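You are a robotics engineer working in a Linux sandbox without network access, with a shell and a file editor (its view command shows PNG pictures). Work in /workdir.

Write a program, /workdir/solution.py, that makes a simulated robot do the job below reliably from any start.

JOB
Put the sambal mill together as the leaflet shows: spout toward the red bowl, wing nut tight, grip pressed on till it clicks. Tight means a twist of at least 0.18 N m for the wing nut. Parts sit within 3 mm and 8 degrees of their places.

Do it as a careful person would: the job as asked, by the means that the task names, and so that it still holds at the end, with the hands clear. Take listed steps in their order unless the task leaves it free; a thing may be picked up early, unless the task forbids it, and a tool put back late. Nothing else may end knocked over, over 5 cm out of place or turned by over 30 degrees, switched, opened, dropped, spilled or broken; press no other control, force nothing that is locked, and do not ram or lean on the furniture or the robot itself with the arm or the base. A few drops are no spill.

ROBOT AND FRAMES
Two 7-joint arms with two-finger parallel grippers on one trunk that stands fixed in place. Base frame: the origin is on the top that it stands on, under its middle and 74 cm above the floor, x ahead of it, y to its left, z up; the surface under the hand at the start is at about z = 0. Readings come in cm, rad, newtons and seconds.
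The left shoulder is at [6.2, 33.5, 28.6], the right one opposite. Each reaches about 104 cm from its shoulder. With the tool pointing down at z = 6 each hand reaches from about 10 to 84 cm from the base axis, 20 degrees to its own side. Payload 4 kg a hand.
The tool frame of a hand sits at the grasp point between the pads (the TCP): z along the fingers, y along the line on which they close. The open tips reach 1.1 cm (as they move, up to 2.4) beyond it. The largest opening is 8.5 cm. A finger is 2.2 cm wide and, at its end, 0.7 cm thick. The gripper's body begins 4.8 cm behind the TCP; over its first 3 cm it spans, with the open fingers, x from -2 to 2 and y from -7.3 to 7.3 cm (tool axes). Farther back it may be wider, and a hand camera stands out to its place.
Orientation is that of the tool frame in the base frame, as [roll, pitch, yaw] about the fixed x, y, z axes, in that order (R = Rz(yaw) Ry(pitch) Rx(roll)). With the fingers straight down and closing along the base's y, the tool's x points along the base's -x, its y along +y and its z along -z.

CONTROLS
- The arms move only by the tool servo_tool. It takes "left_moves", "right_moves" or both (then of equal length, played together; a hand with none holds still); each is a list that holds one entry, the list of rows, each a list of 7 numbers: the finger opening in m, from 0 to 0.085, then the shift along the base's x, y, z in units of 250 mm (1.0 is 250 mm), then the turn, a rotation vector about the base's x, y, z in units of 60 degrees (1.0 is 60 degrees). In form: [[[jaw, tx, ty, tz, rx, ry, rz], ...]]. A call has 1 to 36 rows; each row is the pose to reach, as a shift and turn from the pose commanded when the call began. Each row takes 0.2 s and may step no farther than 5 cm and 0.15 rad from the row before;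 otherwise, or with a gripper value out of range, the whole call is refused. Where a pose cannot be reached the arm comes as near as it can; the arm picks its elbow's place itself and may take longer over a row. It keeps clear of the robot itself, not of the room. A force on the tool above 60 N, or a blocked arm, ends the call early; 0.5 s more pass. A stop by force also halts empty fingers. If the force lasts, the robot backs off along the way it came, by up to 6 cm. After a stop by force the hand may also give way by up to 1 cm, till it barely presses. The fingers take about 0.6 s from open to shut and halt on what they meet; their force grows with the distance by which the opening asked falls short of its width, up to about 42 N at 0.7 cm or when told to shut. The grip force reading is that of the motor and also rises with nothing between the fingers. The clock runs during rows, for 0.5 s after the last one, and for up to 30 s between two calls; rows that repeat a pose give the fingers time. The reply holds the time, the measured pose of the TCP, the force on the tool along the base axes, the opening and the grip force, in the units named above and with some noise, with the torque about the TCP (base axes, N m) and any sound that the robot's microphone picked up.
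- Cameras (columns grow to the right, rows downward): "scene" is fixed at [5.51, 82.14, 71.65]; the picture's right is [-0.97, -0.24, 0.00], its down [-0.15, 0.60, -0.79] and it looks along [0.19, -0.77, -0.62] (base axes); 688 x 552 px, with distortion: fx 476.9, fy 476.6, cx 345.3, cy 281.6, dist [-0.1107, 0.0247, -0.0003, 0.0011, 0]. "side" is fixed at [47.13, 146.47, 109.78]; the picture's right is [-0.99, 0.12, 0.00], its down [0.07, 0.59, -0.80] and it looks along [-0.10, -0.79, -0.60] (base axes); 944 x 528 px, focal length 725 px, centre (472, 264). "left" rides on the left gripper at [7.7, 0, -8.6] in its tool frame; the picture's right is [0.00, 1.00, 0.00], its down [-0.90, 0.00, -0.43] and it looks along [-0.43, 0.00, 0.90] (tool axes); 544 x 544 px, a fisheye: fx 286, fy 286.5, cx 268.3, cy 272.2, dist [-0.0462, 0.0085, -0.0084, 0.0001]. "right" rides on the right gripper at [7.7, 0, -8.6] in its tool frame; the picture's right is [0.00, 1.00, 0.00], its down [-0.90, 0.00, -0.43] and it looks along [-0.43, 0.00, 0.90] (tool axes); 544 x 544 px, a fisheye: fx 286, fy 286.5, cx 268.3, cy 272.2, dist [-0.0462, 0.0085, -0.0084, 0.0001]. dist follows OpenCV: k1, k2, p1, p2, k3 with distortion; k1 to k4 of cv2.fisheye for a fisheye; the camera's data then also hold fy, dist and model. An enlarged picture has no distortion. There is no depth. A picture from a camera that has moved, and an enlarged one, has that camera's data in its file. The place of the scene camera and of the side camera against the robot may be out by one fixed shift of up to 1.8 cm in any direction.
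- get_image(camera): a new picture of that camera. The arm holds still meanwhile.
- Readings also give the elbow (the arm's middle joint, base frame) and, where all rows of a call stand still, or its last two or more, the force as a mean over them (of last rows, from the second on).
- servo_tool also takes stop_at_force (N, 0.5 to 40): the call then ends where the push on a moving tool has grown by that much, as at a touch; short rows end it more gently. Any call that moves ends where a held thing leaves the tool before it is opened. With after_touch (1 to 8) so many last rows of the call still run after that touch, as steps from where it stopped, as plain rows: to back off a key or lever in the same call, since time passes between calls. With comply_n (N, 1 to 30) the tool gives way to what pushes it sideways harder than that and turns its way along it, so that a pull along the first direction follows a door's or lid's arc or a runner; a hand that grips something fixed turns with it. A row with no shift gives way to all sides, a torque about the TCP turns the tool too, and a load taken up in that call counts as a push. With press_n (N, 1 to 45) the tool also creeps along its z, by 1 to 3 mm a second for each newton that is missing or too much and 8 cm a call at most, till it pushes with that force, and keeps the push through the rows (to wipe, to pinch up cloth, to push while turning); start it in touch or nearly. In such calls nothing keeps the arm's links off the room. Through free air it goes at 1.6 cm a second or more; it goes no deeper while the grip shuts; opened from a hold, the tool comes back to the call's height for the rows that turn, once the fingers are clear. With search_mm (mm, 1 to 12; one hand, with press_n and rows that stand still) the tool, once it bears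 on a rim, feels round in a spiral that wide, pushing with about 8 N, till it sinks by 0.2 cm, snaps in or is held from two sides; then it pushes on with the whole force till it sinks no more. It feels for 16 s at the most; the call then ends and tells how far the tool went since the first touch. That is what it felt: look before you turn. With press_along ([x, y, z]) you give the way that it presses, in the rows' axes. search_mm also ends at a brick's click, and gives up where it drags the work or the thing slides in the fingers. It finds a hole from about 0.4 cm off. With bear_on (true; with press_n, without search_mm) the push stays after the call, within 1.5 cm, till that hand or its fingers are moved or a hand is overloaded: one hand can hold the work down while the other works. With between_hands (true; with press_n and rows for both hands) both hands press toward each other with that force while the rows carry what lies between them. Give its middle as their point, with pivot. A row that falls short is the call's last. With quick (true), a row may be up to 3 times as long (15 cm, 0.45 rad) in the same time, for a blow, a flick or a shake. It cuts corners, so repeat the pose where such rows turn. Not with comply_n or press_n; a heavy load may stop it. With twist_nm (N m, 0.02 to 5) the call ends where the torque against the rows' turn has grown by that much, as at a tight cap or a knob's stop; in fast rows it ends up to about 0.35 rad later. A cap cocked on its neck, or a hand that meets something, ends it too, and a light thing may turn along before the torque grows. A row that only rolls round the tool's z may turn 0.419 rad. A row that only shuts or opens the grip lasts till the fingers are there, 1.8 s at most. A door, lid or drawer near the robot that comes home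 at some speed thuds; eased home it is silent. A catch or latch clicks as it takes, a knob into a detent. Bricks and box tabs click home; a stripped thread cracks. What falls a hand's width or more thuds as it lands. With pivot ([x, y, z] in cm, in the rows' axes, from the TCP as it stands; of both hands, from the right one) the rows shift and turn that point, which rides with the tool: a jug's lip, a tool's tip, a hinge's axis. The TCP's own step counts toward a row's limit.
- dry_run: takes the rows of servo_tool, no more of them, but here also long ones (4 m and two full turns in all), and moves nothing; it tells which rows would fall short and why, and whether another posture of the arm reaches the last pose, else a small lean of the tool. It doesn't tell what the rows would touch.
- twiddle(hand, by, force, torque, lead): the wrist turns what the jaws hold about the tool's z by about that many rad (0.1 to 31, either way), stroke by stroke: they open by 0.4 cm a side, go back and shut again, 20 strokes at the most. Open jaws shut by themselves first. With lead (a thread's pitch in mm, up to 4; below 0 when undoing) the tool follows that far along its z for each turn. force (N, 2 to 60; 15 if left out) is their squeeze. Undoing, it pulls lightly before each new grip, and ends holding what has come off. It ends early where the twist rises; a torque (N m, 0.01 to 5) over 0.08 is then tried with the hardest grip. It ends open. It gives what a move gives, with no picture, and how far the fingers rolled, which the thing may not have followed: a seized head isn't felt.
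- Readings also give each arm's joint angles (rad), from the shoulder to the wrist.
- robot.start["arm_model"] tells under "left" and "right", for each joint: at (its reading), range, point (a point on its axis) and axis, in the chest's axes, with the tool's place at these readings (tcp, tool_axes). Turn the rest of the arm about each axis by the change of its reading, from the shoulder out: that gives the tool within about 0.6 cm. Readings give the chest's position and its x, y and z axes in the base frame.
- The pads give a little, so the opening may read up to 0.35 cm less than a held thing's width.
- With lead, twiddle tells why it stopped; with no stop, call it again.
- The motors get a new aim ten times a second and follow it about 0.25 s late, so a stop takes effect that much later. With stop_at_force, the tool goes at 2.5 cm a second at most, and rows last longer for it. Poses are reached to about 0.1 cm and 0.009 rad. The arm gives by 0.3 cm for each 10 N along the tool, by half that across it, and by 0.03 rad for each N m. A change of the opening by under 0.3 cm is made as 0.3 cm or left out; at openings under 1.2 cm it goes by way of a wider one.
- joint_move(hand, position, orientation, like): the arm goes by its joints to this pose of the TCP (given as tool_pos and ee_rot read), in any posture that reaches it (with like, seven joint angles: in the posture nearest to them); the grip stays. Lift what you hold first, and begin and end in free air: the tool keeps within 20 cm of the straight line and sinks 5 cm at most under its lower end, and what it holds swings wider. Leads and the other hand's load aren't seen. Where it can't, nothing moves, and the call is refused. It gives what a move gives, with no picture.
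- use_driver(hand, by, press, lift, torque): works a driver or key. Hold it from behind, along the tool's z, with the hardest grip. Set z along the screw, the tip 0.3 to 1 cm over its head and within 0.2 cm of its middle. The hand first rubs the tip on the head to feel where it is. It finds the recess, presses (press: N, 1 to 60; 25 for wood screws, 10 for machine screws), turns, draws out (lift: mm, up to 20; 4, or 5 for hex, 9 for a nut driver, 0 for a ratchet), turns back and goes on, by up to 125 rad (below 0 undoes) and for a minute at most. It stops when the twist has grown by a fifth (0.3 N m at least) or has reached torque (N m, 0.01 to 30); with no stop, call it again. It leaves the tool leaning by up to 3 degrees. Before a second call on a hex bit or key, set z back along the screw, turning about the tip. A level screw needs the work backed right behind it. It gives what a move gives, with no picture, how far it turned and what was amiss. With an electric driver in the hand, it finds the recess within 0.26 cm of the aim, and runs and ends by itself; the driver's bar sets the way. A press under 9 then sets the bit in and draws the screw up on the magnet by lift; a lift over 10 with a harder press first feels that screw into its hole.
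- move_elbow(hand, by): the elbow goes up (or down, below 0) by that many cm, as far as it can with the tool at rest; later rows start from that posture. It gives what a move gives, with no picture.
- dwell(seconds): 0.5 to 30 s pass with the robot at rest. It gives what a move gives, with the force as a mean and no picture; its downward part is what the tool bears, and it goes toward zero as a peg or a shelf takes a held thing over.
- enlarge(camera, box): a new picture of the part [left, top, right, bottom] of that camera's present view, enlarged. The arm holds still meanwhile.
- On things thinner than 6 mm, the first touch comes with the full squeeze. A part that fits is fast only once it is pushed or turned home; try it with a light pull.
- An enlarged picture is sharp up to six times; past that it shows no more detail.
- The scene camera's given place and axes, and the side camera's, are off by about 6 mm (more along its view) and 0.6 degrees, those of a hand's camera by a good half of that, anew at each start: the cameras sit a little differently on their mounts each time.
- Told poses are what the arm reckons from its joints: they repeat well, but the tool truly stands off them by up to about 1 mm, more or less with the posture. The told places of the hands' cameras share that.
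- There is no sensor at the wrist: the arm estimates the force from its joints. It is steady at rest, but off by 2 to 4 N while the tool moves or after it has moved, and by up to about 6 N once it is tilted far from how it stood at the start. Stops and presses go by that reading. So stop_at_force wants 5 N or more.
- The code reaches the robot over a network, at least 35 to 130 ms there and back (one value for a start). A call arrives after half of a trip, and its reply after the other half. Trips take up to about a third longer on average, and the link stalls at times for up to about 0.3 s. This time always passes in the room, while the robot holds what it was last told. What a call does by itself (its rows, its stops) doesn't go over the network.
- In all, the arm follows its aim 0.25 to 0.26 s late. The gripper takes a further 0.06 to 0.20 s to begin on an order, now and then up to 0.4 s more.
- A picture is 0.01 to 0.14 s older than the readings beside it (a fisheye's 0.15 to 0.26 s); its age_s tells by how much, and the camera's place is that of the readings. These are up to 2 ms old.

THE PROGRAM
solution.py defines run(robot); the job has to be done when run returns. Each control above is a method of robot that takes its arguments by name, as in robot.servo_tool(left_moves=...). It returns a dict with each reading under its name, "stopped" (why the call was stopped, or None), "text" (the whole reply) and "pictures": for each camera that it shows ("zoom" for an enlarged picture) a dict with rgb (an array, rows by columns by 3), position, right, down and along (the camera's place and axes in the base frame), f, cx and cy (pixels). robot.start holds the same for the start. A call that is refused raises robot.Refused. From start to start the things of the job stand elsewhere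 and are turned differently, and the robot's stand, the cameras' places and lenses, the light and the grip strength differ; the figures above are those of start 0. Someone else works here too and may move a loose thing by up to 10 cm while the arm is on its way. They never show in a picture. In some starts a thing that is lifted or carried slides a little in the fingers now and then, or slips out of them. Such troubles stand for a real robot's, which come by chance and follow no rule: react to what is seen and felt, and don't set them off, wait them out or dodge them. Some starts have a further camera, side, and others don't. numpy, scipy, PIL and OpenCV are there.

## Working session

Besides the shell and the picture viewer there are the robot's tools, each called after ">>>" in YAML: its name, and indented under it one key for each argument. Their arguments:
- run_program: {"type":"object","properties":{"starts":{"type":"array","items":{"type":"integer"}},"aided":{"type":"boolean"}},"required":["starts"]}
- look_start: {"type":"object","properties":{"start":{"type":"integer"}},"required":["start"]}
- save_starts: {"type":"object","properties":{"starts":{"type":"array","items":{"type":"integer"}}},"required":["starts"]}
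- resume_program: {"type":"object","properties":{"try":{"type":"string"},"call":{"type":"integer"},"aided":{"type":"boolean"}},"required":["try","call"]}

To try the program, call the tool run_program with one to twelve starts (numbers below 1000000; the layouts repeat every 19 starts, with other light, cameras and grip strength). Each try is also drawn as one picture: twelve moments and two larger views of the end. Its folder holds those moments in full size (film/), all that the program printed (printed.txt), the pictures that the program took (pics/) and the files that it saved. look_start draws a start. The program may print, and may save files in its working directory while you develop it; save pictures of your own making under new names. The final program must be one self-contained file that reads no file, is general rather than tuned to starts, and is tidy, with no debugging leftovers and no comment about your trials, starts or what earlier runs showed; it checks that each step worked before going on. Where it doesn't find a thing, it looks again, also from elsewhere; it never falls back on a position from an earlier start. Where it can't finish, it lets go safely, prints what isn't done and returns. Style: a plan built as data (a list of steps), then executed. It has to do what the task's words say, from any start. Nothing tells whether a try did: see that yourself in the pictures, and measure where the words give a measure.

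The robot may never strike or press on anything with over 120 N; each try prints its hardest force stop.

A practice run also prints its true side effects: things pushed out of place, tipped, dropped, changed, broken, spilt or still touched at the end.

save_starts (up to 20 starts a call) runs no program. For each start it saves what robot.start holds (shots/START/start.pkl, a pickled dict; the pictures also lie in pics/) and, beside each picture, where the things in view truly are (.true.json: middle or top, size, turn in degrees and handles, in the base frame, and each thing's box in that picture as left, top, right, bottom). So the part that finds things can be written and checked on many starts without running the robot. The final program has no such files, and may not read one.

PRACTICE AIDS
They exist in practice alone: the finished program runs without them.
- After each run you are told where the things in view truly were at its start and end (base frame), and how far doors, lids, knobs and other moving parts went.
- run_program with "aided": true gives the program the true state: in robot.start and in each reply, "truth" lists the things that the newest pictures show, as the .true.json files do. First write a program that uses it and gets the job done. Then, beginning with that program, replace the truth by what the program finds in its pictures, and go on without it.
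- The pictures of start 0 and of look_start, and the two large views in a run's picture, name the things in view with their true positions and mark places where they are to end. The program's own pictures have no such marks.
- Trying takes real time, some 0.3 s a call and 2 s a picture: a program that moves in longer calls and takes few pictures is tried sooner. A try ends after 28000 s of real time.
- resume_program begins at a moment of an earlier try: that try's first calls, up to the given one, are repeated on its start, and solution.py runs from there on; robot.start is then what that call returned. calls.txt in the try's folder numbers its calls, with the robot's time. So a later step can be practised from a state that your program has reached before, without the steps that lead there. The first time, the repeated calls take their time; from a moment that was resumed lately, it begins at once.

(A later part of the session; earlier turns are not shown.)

```bash
cd /workdir; wc -l src/*.py; cat dev/mk.sh; cat src/00_head.py src/10_geom.py src/20_arm.py
```

```text
    30 src/00_head.py
   122 src/10_geom.py
   134 src/20_arm.py
   127 src/30_shapes.py
   218 src/40_parts.py
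   222 src/50_views.py
   133 src/60_hand.py
    93 src/70_routes.py
   114 src/75_survey.py
   164 src/80_cell.py
   165 src/82_find.py
   208 src/85_moves.py
   321 src/90_steps.py
    75 src/95_plan.py
  2126 total
#!/bin/bash
cd /workdir; cat src/*.py dev/common.py dev/hook.py "$@" > solution.py; python -c "import ast;ast.parse(open('solution.py').read())"
"""Assemble the sambal mill as its leaflet shows.

The hand cameras find the mill and its parts by fitting edge models. Each part
is then picked up, measured in the fingers, lined up with the spindle (or the
crank pin), lowered until it is seated, and checked. The job is the list PLAN
near the end of this file. Lengths are in cm, angles in rad, poses are 4x4.
"""
import itertools
import re
from dataclasses import dataclass, field

import cv2
import numpy as np
from scipy import ndimage
from scipy.sparse import csgraph
from scipy.spatial.transform import Rotation

DEG = np.pi / 180
UP = np.array([0.0, 0.0, 1.0])
AROUND = np.arange(24) * 15 * DEG


class Trouble(Exception):
    """A step did not work out; it may be tried again."""


class NoWay(Trouble):
    """An arm cannot get to where it should."""


# ---------------------------------------------------------------- geometry

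def frame(at=(0, 0, 0), yaw=0.0, pitch=0.0, roll=0.0):
    pose = np.eye(4)
    pose[:3, :3] = Rotation.from_euler("xyz", [roll, pitch, yaw]).as_matrix()
    pose[:3, 3] = at
    return pose


def inverse(pose):
    return np.linalg.inv(pose)


def shifted(pose, by):
    pose = pose.copy()
    pose[..., :3, 3] += by
    return pose


def nudged(pose, step):
    """The pose shifted by step[:3] and turned in place by step[3:], in its parent's axes."""
    pose = shifted(pose, step[:3])
    pose[:3, :3] = Rotation.from_rotvec(step[3:]).as_matrix() @ pose[:3, :3]
    return pose


def difference(start, goal):
    """The step that nudges start onto goal."""
    turn = Rotation.from_matrix(goal[:3, :3] @ start[:3, :3].T).as_rotvec()
    return np.r_[goal[:3, 3] - start[:3, 3], turn]


def apply(pose, points):
    if np.ndim(points) == 1:
        return pose[..., :3, :3] @ points + pose[..., :3, 3]
    return np.asarray(points, float) @ np.swapaxes(pose[..., :3, :3], -1, -2) + pose[..., None, :3, 3]


def unit(v):
    return v / np.maximum(np.linalg.norm(v, axis=-1, keepdims=True), 1e-9)


def wrap(angle, period=2 * np.pi):
    return (angle + period / 2) % period - period / 2


def yaw_of(pose):
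    return np.arctan2(pose[1, 0], pose[0, 0])


def tilt_of(pose):
    return np.arccos(np.clip(pose[2, 2], -1, 1))


def pointing_down(at, yaw, lean=0.0):
    """A tool pose with the camera side toward yaw and the wrist leaning to that side by lean."""
    return frame(at, yaw, lean) @ frame(roll=np.pi)


def along(a, b, count):
    return np.linspace(np.asarray(a, float), np.asarray(b, float), count)


def balls(centres, radius):
    centres = np.asarray(centres, float).reshape(-1, 3)
    return np.c_[centres, np.full(len(centres), radius)]


def carry(pose, balls):
    return np.c_[apply(pose, balls[:, :3]), balls[:, 3]]


def grid(xs, ys, zs):
    return list(itertools.product(xs, ys, zs))


# ---------------------------------------------------------------- obstacles
# An obstacle is a function that gives the signed distance of points from it.

def _outside(gaps):
    return np.linalg.norm(np.maximum(gaps, 0), axis=-1) + np.minimum(gaps.max(axis=-1), 0)


def box(pose, low, high):
    middle, half = (np.add(high, low) / 2, np.subtract(high, low) / 2)
    return lambda p: _outside(np.abs((p - pose[:3, 3]) @ pose[:3, :3] - middle) - half)


def drum(pose, radius, bottom, top, bore=-np.inf):
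    def distance(p):
        p = (p - pose[:3, 3]) @ pose[:3, :3]
        out = np.hypot(p[..., 0], p[..., 1])
        return _outside(np.stack([np.maximum(out - radius, bore - out),
                                  np.abs(p[..., 2] - (top + bottom) / 2) - (top - bottom) / 2], -1))
    return distance


def rod_distance(p, a, b):
    t = np.clip(np.sum((p - a) * (b - a), -1, keepdims=True)
                / np.maximum(np.sum((b - a) ** 2, -1, keepdims=True), 1e-9), 0, 1)
    return np.linalg.norm(p - a - t * (b - a), axis=-1)


def rod(a, b, radius):
    return lambda p: rod_distance(p, np.asarray(a, float), np.asarray(b, float)) - radius


def wall(point, normal):
    return lambda p: (p - point) @ normal


def padded(obstacle, margin):
    return lambda p: obstacle(p) - margin


TRUNK = [drum(frame(), 5.3, 0, 4.8), drum(frame(), 3.8, 0, 9),
         box(frame(), (-11, -2.9, 7.8), (6.4, 2.9, 10.5)),
         rod((0, 0, 10), (-16, 0, 71), 2.2), rod((-16, 0, 71), (-11, 0, 85), 8)]
TRUNK_BALLS = np.vstack([balls([(0, 0, 1), (0, 0, 3.5)], 5.4), balls(along((-9, 0, 9), (4.5, 0, 9), 5), 3.4),
                         balls(along((0, 0, 10), (-16, 0, 71), 18), 2.6)])


# ---------------------------------------------------------------- arm and gripper shape

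OPEN = 8.5


def fingertip(opening):
    """How far the fingertips reach beyond the TCP."""
    return np.sqrt(5.75 ** 2 - (opening / 2 - 0.57) ** 2) - 3.3


def finger_balls(opening):
    """Balls (x, y, z, radius) in the tool frame that fill both fingers and their links."""
    half, tip = opening / 2, fingertip(opening)
    shut = 0.8 * (1 - opening / OPEN)
    knuckle = (3.06 + 3.15 * np.cos(shut) + 0.61 * np.sin(shut),
               -8.35 + 3.15 * np.sin(shut) - 0.61 * np.cos(shut))
    side = [balls(grid((-0.75, 0, 0.75), [half + 0.35], tip - np.linspace(0.35, 3.4, 6)), 0.37),
            balls(grid((-0.3, 0.3), [half + 0.85], tip - np.array([0.9, 1.9, 2.9])), 0.5)]
    for x in (-1, 1):
        side += [balls(along((1.25 * x, 1.32, -7.75), (0.9 * x, half + 0.75, tip - 4.4), 6), 0.7),
                 balls(along((0.7 * x, half + 2.5, tip - 4.9), (0.7 * x, *knuckle), 5), 0.75)]
    side = np.vstack(side)
    return np.vstack([side, side * (1, -1, 1, 1)])


BODY_BALLS = np.vstack([
    balls(grid([0], (-1.2, 1.2), [-6.2]), 1.5), balls(grid([0], (-2.6, 0, 2.6), [-8.3]), 1.7),
    balls([(2.8 * np.cos(a), 2.8 * np.sin(a), -10.3) for a in np.arange(8) * np.pi / 4], 1.1),
    balls(along((0, 0, -12.7), (0, 0, -23), 5), 3.95), balls([(0, 0, -26.5)], 4.6),
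    balls(grid([-4.85], (-1.1, 0, 1.1), (-8.4, -10, -11.6)), 0.7),
    balls([(8.3, 0, -9.8)], 2.15), balls([(5.3, 0, -11.4)], 0.9),
    balls(grid([6.3], (-3, 0, 3), [-14.8]), 2.1)])


def hand_balls(opening, margin=0.5):
    return np.vstack([finger_balls(opening), BODY_BALLS + (0, 0, 0, margin)])


def _about(axis, angle):
    """Rotation matrices about y (1) or z (2)."""
    i, j = ((2, 0), (0, 1))[axis - 1]
    m = np.zeros(angle.shape + (3, 3))
    m[..., axis, axis] = 1
    m[..., i, i] = m[..., j, j] = np.cos(angle)
    m[..., j, i] = np.sin(angle)
    m[..., i, j] = -np.sin(angle)
    return m


def _zyz(m):
    return np.stack([np.arctan2(m[..., 1, 2], m[..., 0, 2]), np.arccos(np.clip(m[..., 2, 2], -1, 1)),
                     np.arctan2(m[..., 2, 1], -m[..., 2, 0])], -1)


class Arm:
    """The arm as ball joint, hinge and ball joint; sizes come from the robot's own model."""

    def __init__(self, start, side):
        model = start["arm_model"][side]
        chest = frame(start["chest position"])
        chest[:3, :3] = np.array(start["chest axes"]).T
        points, axes = apply(chest, model["point"]), np.array(model["axis"]) @ chest[:3, :3].T
        links = unit(np.array([UP, points[3] - points[1], points[5] - points[3], points[6] - points[5]]))
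        self.signs = np.ones(7)
        self.signs[::2] = np.sign(np.sum(links * axes[::2], axis=1))
        self.shoulder = np.r_[points[0, :2], points[1, 2]]
        self.upper, self.fore = np.linalg.norm(points[[3, 5]] - points[[1, 3]], axis=1)
        self.hand = np.linalg.norm(apply(chest, model["tcp"]) - points[5])
        self.limits = np.array(model["range"])
        self.column = drum(frame(self.shoulder), 5.0, -self.shoulder[2], 6)

    def joints(self, tool, swivel=0.0):
        """Joint angles for tool poses, the elbow swivelled away from its highest place."""
        reach = tool[..., :3, 3] - self.hand * tool[..., :3, 2] - self.shoulder
        line = unit(reach)
        span = np.clip(np.linalg.norm(reach, axis=-1, keepdims=True),
                       self.upper - self.fore + 0.1, self.upper + self.fore - 1e-3)
        out = (self.upper ** 2 + span ** 2 - self.fore ** 2) / (2 * span)
        high = unit(UP - line[..., 2:] * line)
        aside = np.cos(swivel) * high + np.sin(swivel) * np.cross(line, high)
        elbow = out * line + np.sqrt(self.upper ** 2 - out ** 2) * aside
        upper, fore = unit(elbow), unit(span * line - elbow)
        hinge = unit(np.cross(upper, fore))
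        first = _zyz(np.stack([np.cross(hinge, upper), hinge, upper], -1))
        first = np.where(np.abs(first[..., 2:]) > np.pi / 2, wrap(first * (1, -1, 1) + (np.pi, 0, np.pi)), first)
        last = _zyz(np.stack([np.cross(hinge, fore), hinge, fore], -2) @ tool[..., :3, :3] * (-1, -1, 1))
        bend = np.arccos(np.clip(np.sum(upper * fore, -1, keepdims=True), -1, 1))
        return np.concatenate([first, bend, last], -1) * self.signs

    def posture(self, joints):
        """Elbow, wrist and tool pose for joint angles."""
        angles = joints * self.signs
        turn, at, places = np.eye(3), self.shoulder, []
        for k, length in enumerate((self.upper, self.fore, self.hand)):
            turn = turn @ _about(2, angles[..., 2 * k]) @ _about(1, angles[..., 2 * k + 1])
            at = at + length * turn[..., 2]
            places.append(at)
        tool = np.zeros(joints.shape[:-1] + (4, 4))
        tool[..., :3, :3] = turn @ _about(2, angles[..., 6] + np.pi)
        tool[..., :3, 3], tool[..., 3, 3] = at, 1
        return places[0], places[1], tool

    def slack(self, joints):
        """The least distance of a joint from its stops."""
        room = np.minimum(joints - self.limits[:, 0], self.limits[:, 1] - joints)
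        room[..., 3::2] = np.minimum(room[..., 3::2], np.abs(joints[..., 3::2]) - 0.3)
        return room.min(axis=-1)

    def balls(self, joints, opening):
        """Balls in the base frame that cover the arm and its hand."""
        elbow, wrist, tool = self.posture(joints)
        return np.vstack([balls(along(self.shoulder * (1, 1, 0), self.shoulder, 7), 5.0),
                          balls(along(self.shoulder, elbow, 9), 6.0), balls(along(elbow, wrist, 8), 5.5),
                          carry(tool, hand_balls(opening, 0.1))])

    def obstacles(self, joints):
        elbow, wrist, tool = self.posture(joints)
        return [self.column, rod(self.shoulder, elbow, 7), rod(elbow, wrist, 6.5),
                rod(wrist, tool[:3, 3], 5), rod(apply(tool, (2, 0, -14)), apply(tool, (2, 0, -6)), 9.5)]

    def clearance(self, joints, carried, obstacles):
        """The least gap between the arm, with the balls that ride on its tool, and the obstacles."""
        elbow, wrist, tool = self.posture(joints)
        riding = apply(tool, carried[:, :3])
        share = np.linspace(0, 1, 6)[:, None]
        links = np.concatenate([self.shoulder + (0.4 + 0.6 * share) * (elbow - self.shoulder)[..., None, :],
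                                elbow[..., None, :] + share * (wrist - elbow)[..., None, :]], -2)
        centres = np.concatenate([riding, links], -2)
        radii = np.r_[carried[:, 3], np.full(6, 8.0), np.linspace(8.5, 6.5, 6)]
        gaps = [(obstacle(centres) - radii).min(axis=-1) for obstacle in obstacles]
        own = np.minimum(self.column(riding), rod_distance(riding, self.shoulder, elbow[..., None, :]) - 5.5)
        return np.min(gaps + [(own - carried[:, 3]).min(axis=-1) - 1.0], axis=0)
```

```bash
cd /workdir; cat src/30_shapes.py src/40_parts.py
```

```text
# ---------------------------------------------------------------- edge models
# Edges are arrays of short segments, each a pair of points.

def strokes(corners, step):
    points = [along(a, b, 2 + int(np.linalg.norm(b - a) / step)) for a, b in zip(corners, corners[1:])]
    return np.vstack([np.stack([line[:-1], line[1:]], 1) for line in points])


def ring(radius, z, sides, step):
    count = sides or max(32, int(2 * np.pi * radius / step))
    angles = (np.arange(count + 1) + 0.5) * 2 * np.pi / count
    radius = radius / np.cos(np.pi / count)
    corners = np.c_[radius * np.cos(angles), radius * np.sin(angles), np.full(count + 1, z)]
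    return strokes(corners, step) if sides else np.stack([corners[:-1], corners[1:]], 1)


class Solid:
    """A body made from a closed flat outline; a hole counts as a little wider, a body as narrower."""
    CELL = 0.02

    def __init__(self, outline, at=None):
        self.outline = np.array(outline, float)
        self.place = frame() if at is None else at
        self.home = inverse(self.place)
        self.corner = self.outline.min(axis=0) - 4 * self.CELL
        cells = np.round((self.outline - self.corner) / self.CELL).astype(np.int32)
        filled = cv2.fillPoly(np.zeros(cells.max(axis=0)[::-1] + 5, np.uint8), [cells], 1)
        self.filled = np.array([change(filled, np.ones((5, 5), np.uint8)) for change in (cv2.erode, cv2.dilate)], bool)

    def covers(self, across, up, hole):
        column, row = (np.clip((value - low) / self.CELL + 0.5, 0, size - 1).astype(int)
                       for value, low, size in zip((across, up), self.corner, self.filled.shape[::-1]))
        return self.filled[int(hole), row, column]


class Turned(Solid):
    """A (radius, height) outline swept round z: smoothly, or as a polygon with a flat toward x.

    The corners listed in soft are rounded, and notch is half the width of an opening toward x.
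    """

    def __init__(self, outline, sides=0, at=None, soft=(), notch=0.0):
        super().__init__([(radius or -0.1, z) for radius, z in outline], at)
        self.sides, self.soft, self.notch = sides, soft, notch

    def in_notch(self, p):
        return (p[..., 0] > 0) & (np.abs(p[..., 1]) < self.notch)

    def holds(self, points, hole=False):
        p = apply(self.home, points)
        radius = np.hypot(p[..., 0], p[..., 1])
        if self.sides:
            radius = radius * np.cos(wrap(np.arctan2(p[..., 1], p[..., 0]), 2 * np.pi / self.sides))
        return self.covers(radius, p[..., 2], hole) & ~self.in_notch(p)

    def edges(self, eye, step):
        """The creases, and the outline as seen from the eye."""
        x, y, z = apply(self.home, eye)
        found = []
        for k, (r0, z0) in enumerate(self.outline):
            (r_, z_), (r1, z1) = self.outline[k - 1], self.outline[(k + 1) % len(self.outline)]
            if r0 > 0:
                line = ring(r0, z0, self.sides, step)
                out = line.mean(axis=1)[:, :2] @ (x, y) / r0 - r0
                facing = ((z0 - z_) * out - (r0 - r_) * (z - z0)) * ((z1 - z0) * out - (r1 - r0) * (z - z0))
                found.append(line[facing < 0] if k in self.soft else line)
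            if min(r0, r1) <= 0 or z0 == z1:
                continue
            if self.sides:
                angles = (np.arange(self.sides) + 0.5) * 2 * np.pi / self.sides
                r0, r1 = np.array([r0, r1]) / np.cos(np.pi / self.sides)
            else:
                lean = (r0 + (r1 - r0) / (z1 - z0) * (z - z0)) / max(np.hypot(x, y), 1e-6)
                angles = np.arctan2(y, x) + np.arccos(lean) * np.array([-1, 1]) if abs(lean) < 1 else ()
            found += [strokes(np.array([(r0 * np.cos(a), r0 * np.sin(a), z0),
                                        (r1 * np.cos(a), r1 * np.sin(a), z1)]), step) for a in angles]
        found = np.vstack(found)
        return apply(self.place, found[~self.in_notch(found.mean(axis=1))])


class Slab(Solid):
    """An (x, z) outline that reaches from y = near to y = far."""

    def __init__(self, outline, near, far, at=None):
        super().__init__(outline, at)
        self.near, self.far = near, far

    def holds(self, points, hole=False):
        p = apply(self.home, points)
        between = np.abs(2 * p[..., 1] - self.near - self.far) < abs(self.far - self.near) - 4 * self.CELL
        return between & self.covers(p[..., 0], p[..., 2], hole)

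    def edges(self, eye, step):
        faces = np.array([np.insert(self.outline, 1, y, axis=1) for y in (self.near, self.far)])
        lines = [np.vstack([face, face[:1]]) for face in faces] + list(faces.swapaxes(0, 1))
        return apply(self.place, np.vstack([strokes(line, step) for line in lines]))


def tube(inner, outer, bottom, top, **options):
    return Turned([(inner, bottom), (outer, bottom), (outer, top), (inner, top)], **options)


def block(low, high):
    (x0, y0, z0), (x1, y1, z1) = low, high
    return Slab([(x0, z0), (x1, z0), (x1, z1), (x0, z1)], y0, y1)


@dataclass
class Shape:
    solids: list
    holes: list = field(default_factory=list)     # solids cut out of the others
    plain: list = field(default_factory=list)     # solids that hide edges but show none

    def edge_points(self, eye, step):
        """Points on the edges and the edges' directions there."""
        found = np.vstack([solid.edges(eye, step) for solid in self.solids + self.holes])
        return found.mean(axis=1), unit(found[:, 1] - found[:, 0])

    def hides(self, points, eye):
        steps = np.r_[np.arange(0.04, 0.6, 0.06), np.arange(0.6, 6, 0.13), np.arange(6, 22, 0.3)]
        path = points[:, None] + unit(eye - points)[:, None] * steps[:, None]
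        inside = np.any([solid.holds(path) for solid in self.solids + self.plain], axis=0)
        for hole in self.holes:
            inside &= ~hole.holds(path, True)
        return inside.any(axis=1)


# ---------------------------------------------------------------- the mill and its parts
# Each thing's frame lies on its axis, at its underside. The mill's y points at the bowl.

# Colours are ranges of log red/green and of log blue/green, less those of the table; so shadows hardly matter.
GREY, YELLOW, BROWN = ((-0.2, 0.1), (0.04, 0.3)), ((0, 0.6), (-1.5, -0.15)), ((0.16, 1), (-0.5, 0.1))
GREEN, BLUE = ((-2, -0.2), (-1, 0.12)), ((-2, -0.2), (0.2, 2))
RED, PURPLE = ((0.45, 3), (-1, 0.25)), ((0.25, 2), (0.3, 2))
SPECK = ((-0.2, 0.16), (-0.15, 0.3), (0.035, 9))     # no colour, but fine detail


@dataclass(eq=False)
class Thing:
    name: str
    colour: tuple
    shape: Shape
    bulk: list               # drums (x, radius, bottom, top, perhaps a bore) that enclose it
    period: float = 0.0      # the turn about z after which it is the same; 0 if it is round
    box: tuple = None        # the corners of a box that belongs to its bulk
    falls: tuple = ()        # (pitch, roll) in degrees of the ways that it may lie other than upright
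    level: float = 0.7       # the height at which its colour shows best

    def obstacles(self, pose):
        return ([drum(pose @ frame((x, 0, 0)), *size) for x, *size in self.bulk]
                + ([box(pose, *self.box)] if self.box else []))

    def resting(self, pitch=0, roll=0):
        """Its pose on the table, tipped by so many degrees, with its middle over the origin."""
        pose = frame(pitch=pitch * DEG, roll=roll * DEG)
        points = apply(pose, np.vstack([solid.edges(99 * UP, 1.0)[:, 0] for solid in self.shape.solids + self.shape.plain]))
        return shifted(pose, -np.r_[(points.min(axis=0) + points.max(axis=0))[:2] / 2, points[:, 2].min()])

    def balls(self):
        return np.array([(x, 0, (bottom + top) / 2, np.hypot(radius, (top - bottom) / 2))
                         for x, radius, bottom, top, *_ in self.bulk])

    def outline(self):
        """Points round the thing."""
        corners = grid(*zip(*self.box)) if self.box else []
        return np.array(corners + [(x + radius * np.cos(a), radius * np.sin(a), z) for x, radius, *heights in self.bulk
                                   for z in heights[:2] for a in np.arange(8) * np.pi / 4])

    def turns(self, step=15 * DEG):
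        """The turns about z that leave it as it is."""
        return np.arange(0, 2 * np.pi - 1e-6, self.period or step)


@dataclass(eq=False, kw_only=True)
class Part(Thing):
    holds: list
    spare_holds: list = ()   # good only for moving it to a better place
    pinches: list = ()       # (point, closing direction, width) by which to take it when it has fallen over


@dataclass
class Hold:
    tool: np.ndarray         # in the part's frame
    width: float
    cost: float


def holds(at, width, yaws, lean=0, back=0.0, aside=0.0, cost=0.0):
    """Holds that touch the point at with the pads' point back from the tips and aside from the middle."""
    return [Hold(pointing_down(at, yaw * DEG, lean * DEG) @ frame((-aside, 0, back - fingertip(width))), width, cost)
            for yaw in yaws]


def leaning(at, width, yaws, leans=(18, -18, 32, -32, -46, -58), cost=0.3):
    """Holds that lean either way, with the lower corner of the fingertips just beside the point at."""
    return [hold for lean in leans for yaw in yaws
            for hold in holds(apply(frame(at, yaw * DEG), (0.25 / np.tan(lean * DEG), 0, 0)), width, [yaw], lean,
                              aside=1.1 * np.sign(lean), cost=cost + abs(lean) / 50)]


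def level_holds(part, place):
    """Holds that close level on a fallen part, above the table and clear of the rest of it."""
    found = []
    for at, across, width in part.pinches:
        (x, y, z), across = apply(place, at), place[:3, :3] @ across
        if abs(across[2]) < 0.35:
            where = ((x, y, max(z - 0.8, 0.15)), width * np.hypot(*across[:2]),
                     np.arctan2(across[1], across[0]) / DEG + np.array([90, 270]))
            found += holds(*where, cost=0.5) + leaning(*where, np.outer((18, 32, 46, 58, 68), (1, -1)).flat)

    def clear(hold):
        fingers = carry(hold.tool, hand_balls(hold.width))
        return all(np.all(obstacle(fingers[:, :3]) > fingers[:, 3] - 0.4) for obstacle in part.obstacles(place))

    return [Hold(inverse(place) @ hold.tool, hold.width, hold.cost) for hold in found if clear(hold)]


def on_wall(some, at, slope, yaws):
    """Holds moved from the origin to a sloping wall at the point at, and to other places round the part's axis."""
    return [Hold(frame(yaw=yaw * DEG) @ frame(at, roll=-slope * DEG) @ hold.tool, hold.width, hold.cost)
            for hold in some for yaw in yaws]


def by_faces(radius, thickness, yaws, leans=()):
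    """Holds that close along the axis of a part that lies on its side, with the fingertips so far from that axis."""
    some = holds(ORIGIN, thickness, [0, 180], cost=0.5) + leaning(ORIGIN, thickness, [0, 180], leans)
    return on_wall(some, (0, radius, thickness / 2), 90, yaws)


ORIGIN = (0, 0, 0)
ALL_ROUND = range(0, 360, 15)
ACROSS = np.array([0.0, 1.0, 0.0])
DIAMETERS = [frame(yaw=yaw)[:3, 1] for yaw in AROUND[:12:3]]
SIXTH = 60 * DEG
SPINDLE_TOP = 20.85
CRANK_PIN = np.array([10.0, 0, 0])
HEX_TURN = frame(yaw=np.pi / 2)

MILL = Thing(
    "mill base", GREEN,
    Shape([block((-5.9, -6.37, 0), (5.9, 6.37, 0.9)), tube(0, 3.4, 4.9, 5.5),
           Turned([(0, 5.5), (0.955, 5.5), (0.955, 7.9), (0.83, 8.1), (0, 8.1)], 6, HEX_TURN),
           Turned([(0, 8.1), (0.4, 8.1), (0.4, 20.62), (0.24, SPINDLE_TOP), (0, SPINDLE_TOP)], soft=(2,))]
          + [tube(0, 0.48, 0.9, 1.36, sides=6, at=frame(at, np.pi / 2)) for at in grid((-4.7, 4.7), (-5.32, 5.32), [0])],
          plain=[Turned([(0, 0.9), (3.3, 0.9), (1.9, 2.2), (1.9, 4.9), (0, 4.9)])]),
    [(0, 3.4, 0, 5.5), (0, 1.1, 0, 8.1), (0, 0.4, 0, SPINDLE_TOP)], np.pi, ((-5.9, -6.4, 0), (5.9, 6.4, 1.4)))

PAN = Part(
    "spouted pan", GREY,
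    Shape([Turned([(0, 0), (5.26, 0), (5.51, 2.38), (5.26, 2.38), (5.0, 0.36), (0, 0.36)], notch=1.5),
           block((5.0, -1.33, 0), (9.2, 1.33, 0.34))]
          + [Slab([(5.2, 0), (9.2, 0), (9.2, 1.0), (5.2, 2.3)], 1.33 * y, 1.6 * y) for y in (-1, 1)],
          holes=[tube(0, 1.0, 0, 0.36, sides=6)], plain=[block((-1.5, -1.5, 0), (5.1, 1.5, 0.36))]),
    [(0, 5.5, 0, 2.4, 4.9), (0, 5.3, 0, 0.4), (7.6, 2.3, 0, 2.0)], 2 * np.pi,
    holds=on_wall(holds(ORIGIN, 0.4, [0, 180]) + leaning(ORIGIN, 0.4, [0, 180], (18, -18), 0),
                  (0, 5.2, 0.6), 6, range(-30, 211, 15))
    + holds((8.4, 0, 0.15), 3.2, [0], 10, aside=1.1, cost=0.8) + holds((8.2, 0, 0.15), 3.2, [0], 25, aside=1.1, cost=1),
    spare_holds=on_wall(leaning(ORIGIN, 0.4, [0, 180], (-32, -46)), (0, 5.2, 0.6), 6, range(-30, 211, 30))
    + leaning((7.6, 0, 0.15), 3.2, [0, 180]))

LOWER_BURR = Part(
    "lower burr", GREY,
    Shape([Turned([(0, 0), (2.8, 0), (2.8, 3.0), (1.18, 3.0), (1.18, 2.7), (0, 2.7)])],
          holes=[tube(0, 1.0, 0, 2.3, sides=6), tube(0, 0.45, 2.3, 2.7)]),
    [(0, 2.8, 0, 3.0)], falls=[(90, 0), (180, 0)],
    holds=holds((0, 0, 1.9), 5.5, ALL_ROUND, 39, back=1.0) + holds((0, 0, 1.9), 5.5, ALL_ROUND, -39, back=1.0, cost=0.5),
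    spare_holds=holds((0, 0, 0.6), 5.5, ALL_ROUND) + leaning((0, 0, 0.6), 5.5, ALL_ROUND[::2])
    + holds((0, 0, 1.9), 5.5, ALL_ROUND, cost=1.0) + by_faces(1.3, 3.0, ALL_ROUND),
    pinches=[((0, 0, 1.5), across, 5.5) for across in DIAMETERS])

SPACER = Part(
    "brass spacer", YELLOW, Shape([tube(0.45, 1.1, 0, 0.6)]), [(0, 1.1, 0, 0.6)], falls=[(90, 0)],
    holds=holds((0, 0, 0.3), 2.15, ALL_ROUND, 39, back=0.5, aside=0.5) + leaning((0, 0, -0.2), 2.15, ALL_ROUND, (39, -39))
    + leaning((0, 0, 0.06), 2.15, ALL_ROUND, (39, -39), 1.0),
    spare_holds=holds((0, 0, 0.12), 2.15, ALL_ROUND) + leaning((0, 0, 0.1), 2.15, ALL_ROUND[::2]),
    pinches=[((0, 0, 0.3), ACROSS, 2.15)])

UPPER_BURR = Part(
    "upper burr", GREY,
    Shape([Turned([(0, 0), (2.8, 0), (2.8, 1.6), (2.255, 1.6), (2.255, 2.4), (1.25, 2.4), (1.25, 7.8), (0, 7.8)]),
           tube(0, 0.805, 7.8, 9.4, sides=6)], holes=[tube(0, 0.45, 0, 9.4)]),
    [(0, 2.8, 0, 2.4), (0, 1.25, 2.4, 6), (0, 1.25, 6, 9.4)], SIXTH, falls=[(104, 0)],
    holds=holds((0, 0, 5.6), 2.5, ALL_ROUND) + leaning((0, 0, 4.8), 2.5, ALL_ROUND, (32, -32, -50, -70)),
    spare_holds=by_faces(1.5, 2.4, ALL_ROUND), pinches=[((0, 0, 4.6), ACROSS, 2.5), ((0, 0, 0.8), ACROSS, 5.6)])

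HOPPER = Part(
    "hopper", GREY,
    Shape([Turned([(2.35, 0), (2.71, 0), (2.71, 2.0), (4.82, 5.3), (4.82, 5.8), (4.51, 5.8), (4.51, 5.3), (2.35, 2.1)])]),
    [(0, 2.75, 0, 2.3), (0, 3.3, 2.3, 3.1), (0, 3.9, 3.1, 4.0), (0, 4.82, 4.0, 5.8)], falls=[(68, 0), (180, 0)], level=4.5,
    holds=on_wall(holds(ORIGIN, 0.7, [0, 180]), (0, 3.6, 3.8), 30, ALL_ROUND),
    pinches=[((0, 0, 1.0), across, 5.4) for across in DIAMETERS])

CRANK = Part(
    "crank", GREEN,
    Shape([tube(0, 1.54, 0, 1.6), block((1.0, -0.7, 0), (9.5, 0.7, 1.0)), tube(0, 1.18, 0, 1.0, at=frame(CRANK_PIN)),
           Turned([(0, 1.0), (0.4, 1.0), (0.4, 2.82), (0.29, 3.0), (0, 3.0)], at=frame(CRANK_PIN), soft=(2,))],
          holes=[tube(0, 0.842, 0, 1.6, sides=6)]),
    [(0, 1.55, 0, 1.6), *[(x, 0.95, 0, 1.0) for x in np.arange(2, 9, 1.3)], (10, 1.2, 0, 1.0), (10, 0.4, 0, 3.0)],
    2 * np.pi, falls=[(0, 90), (0, -90)],
    holds=holds((3.1, 0, 0.15), 1.6, [0, 180]) + leaning((3.4, 0, 0.15), 1.6, [0, 180], (18, -18, 32, -32)),
    spare_holds=leaning((4.8, 0, 0.15), 1.6, [0, 180]) + leaning((0, 0, 0.15), 2.9, [-30, 30, 150, 210], cost=1.0)
    + leaning((10, 0, 1.15), 0.8, ALL_ROUND[::2], cost=1.5),
    pinches=[((x, 0, 0.5), UP, 1.0) for x in (3.2, 4.8, 7.2)])

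WASHER = Part(
    "nylon washer", SPECK, Shape([tube(0.45, 1.46, 0, 0.9)]), [(0, 1.46, 0, 0.9)], falls=[(90, 0)],
    holds=holds((0, 0, 0.15), 2.9, ALL_ROUND), spare_holds=leaning((0, 0, 0.15), 2.9, ALL_ROUND[::2]),
    pinches=[((0, 0, 0.45), ACROSS, 2.9)])

WING = [(0.8, 0.17), (1.6, 0.4), (2.02, 1.77), (1.85, 2.08), (1.18, 2.08), (0.78, 1.4)]
NUT = Part(
    "wing nut", SPECK,
    Shape([tube(0.43, 0.9, 0, 1.4)] + [Slab(WING, -0.17, 0.17, frame(yaw=yaw)) for yaw in (0, np.pi)]),
    [(0, 0.9, 0, 1.4), (-1.4, 0.65, 0, 2.1), (1.4, 0.65, 0, 2.1)], np.pi, falls=[(18, 90), (-18, 90)],
    holds=holds((0, 0, 0.3), 1.8, [0, 180]),
    spare_holds=leaning((0, 0, 0.15), 1.8, [0, 180, -20, 20, 160, 200]) + leaning((0, 0, 0.6), 4.0, [90, 270], cost=0.8)
    + by_faces(0.3, 1.4, [0, 180], (18, -18, 32, -32)))

GRIP = Part(
    "crank grip", BROWN,
    Shape([Turned([(0, 0), (1.18, 0), (1.19, 2.0), (1.5, 4.54), (1.26, 5.55), (1.0, 5.8), (0, 5.8)], soft=(2, 3, 4, 5))]),
    [(0, 1.2, 0, 2.8), (0, 1.5, 2.8, 5.8)], falls=[(86, 0)],
    holds=holds((0, 0, 2.9), 3.0, ALL_ROUND) + leaning((0, 0, 3.2), 3.0, ALL_ROUND, (18, -18, 32, -32)),
    spare_holds=leaning((0, 0, 3.2), 3.0, ALL_ROUND, (-46, -58, -70)),
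    pinches=[((0, 0, 4.0), ACROSS, 3.0), ((0, 0, 1.2), ACROSS, 2.4), ((0, 0, 2.9), UP, 5.8)])

PARTS = [PAN, LOWER_BURR, SPACER, UPPER_BURR, HOPPER, CRANK, WASHER, NUT, GRIP]

BOWL = Thing(
    "red bowl", RED,
    Shape([Turned([(0, 0), (2.6, 0), (4.0, 1.8), (4.55, 4.1), (4.2, 4.1), (3.7, 1.9), (2.4, 0.4), (0, 0.4)], soft=(2, 5, 6))]),
    [(0, 4.6, 0, 4.1)], level=2.5)

PEGS = [(-2.8, 0, 1.6), (2.8, 0, 1.6)]      # where the spacer and the washer wait on the board
PEG_BOARD = Thing("peg board", BLUE, Shape([block((-5.5, -2.5, 0), (5.5, 2.5, 0.7))]),
                  [(x, 0.7, 0, z) for x, _, z in PEGS], np.pi, ((-5.5, -2.5, 0), (5.5, 2.5, 0.7)))

TUB = Shape([block((-9.8, -6.8, 7), (9.8, 6.8, 8))], plain=[block((-9.5, -6.5, 0), (9.5, 6.5, 7))])
TUBS = [Thing(name, colour, TUB, [], np.pi, ((-10.3, -7.3, 0), (10.3, 7.3, 8)), level=8.0)
        for name, colour in (("chilli tub", RED), ("shallot tub", PURPLE))]

LEAFLET = Thing("leaflet", GREY, Shape([Slab([(0, 0.1), (14.9, 26.4), (14.95, 26.4)], -21, 21)]), [], 2 * np.pi,
                ((6, -21.5, 0), (26, 21.5, 11)))
```

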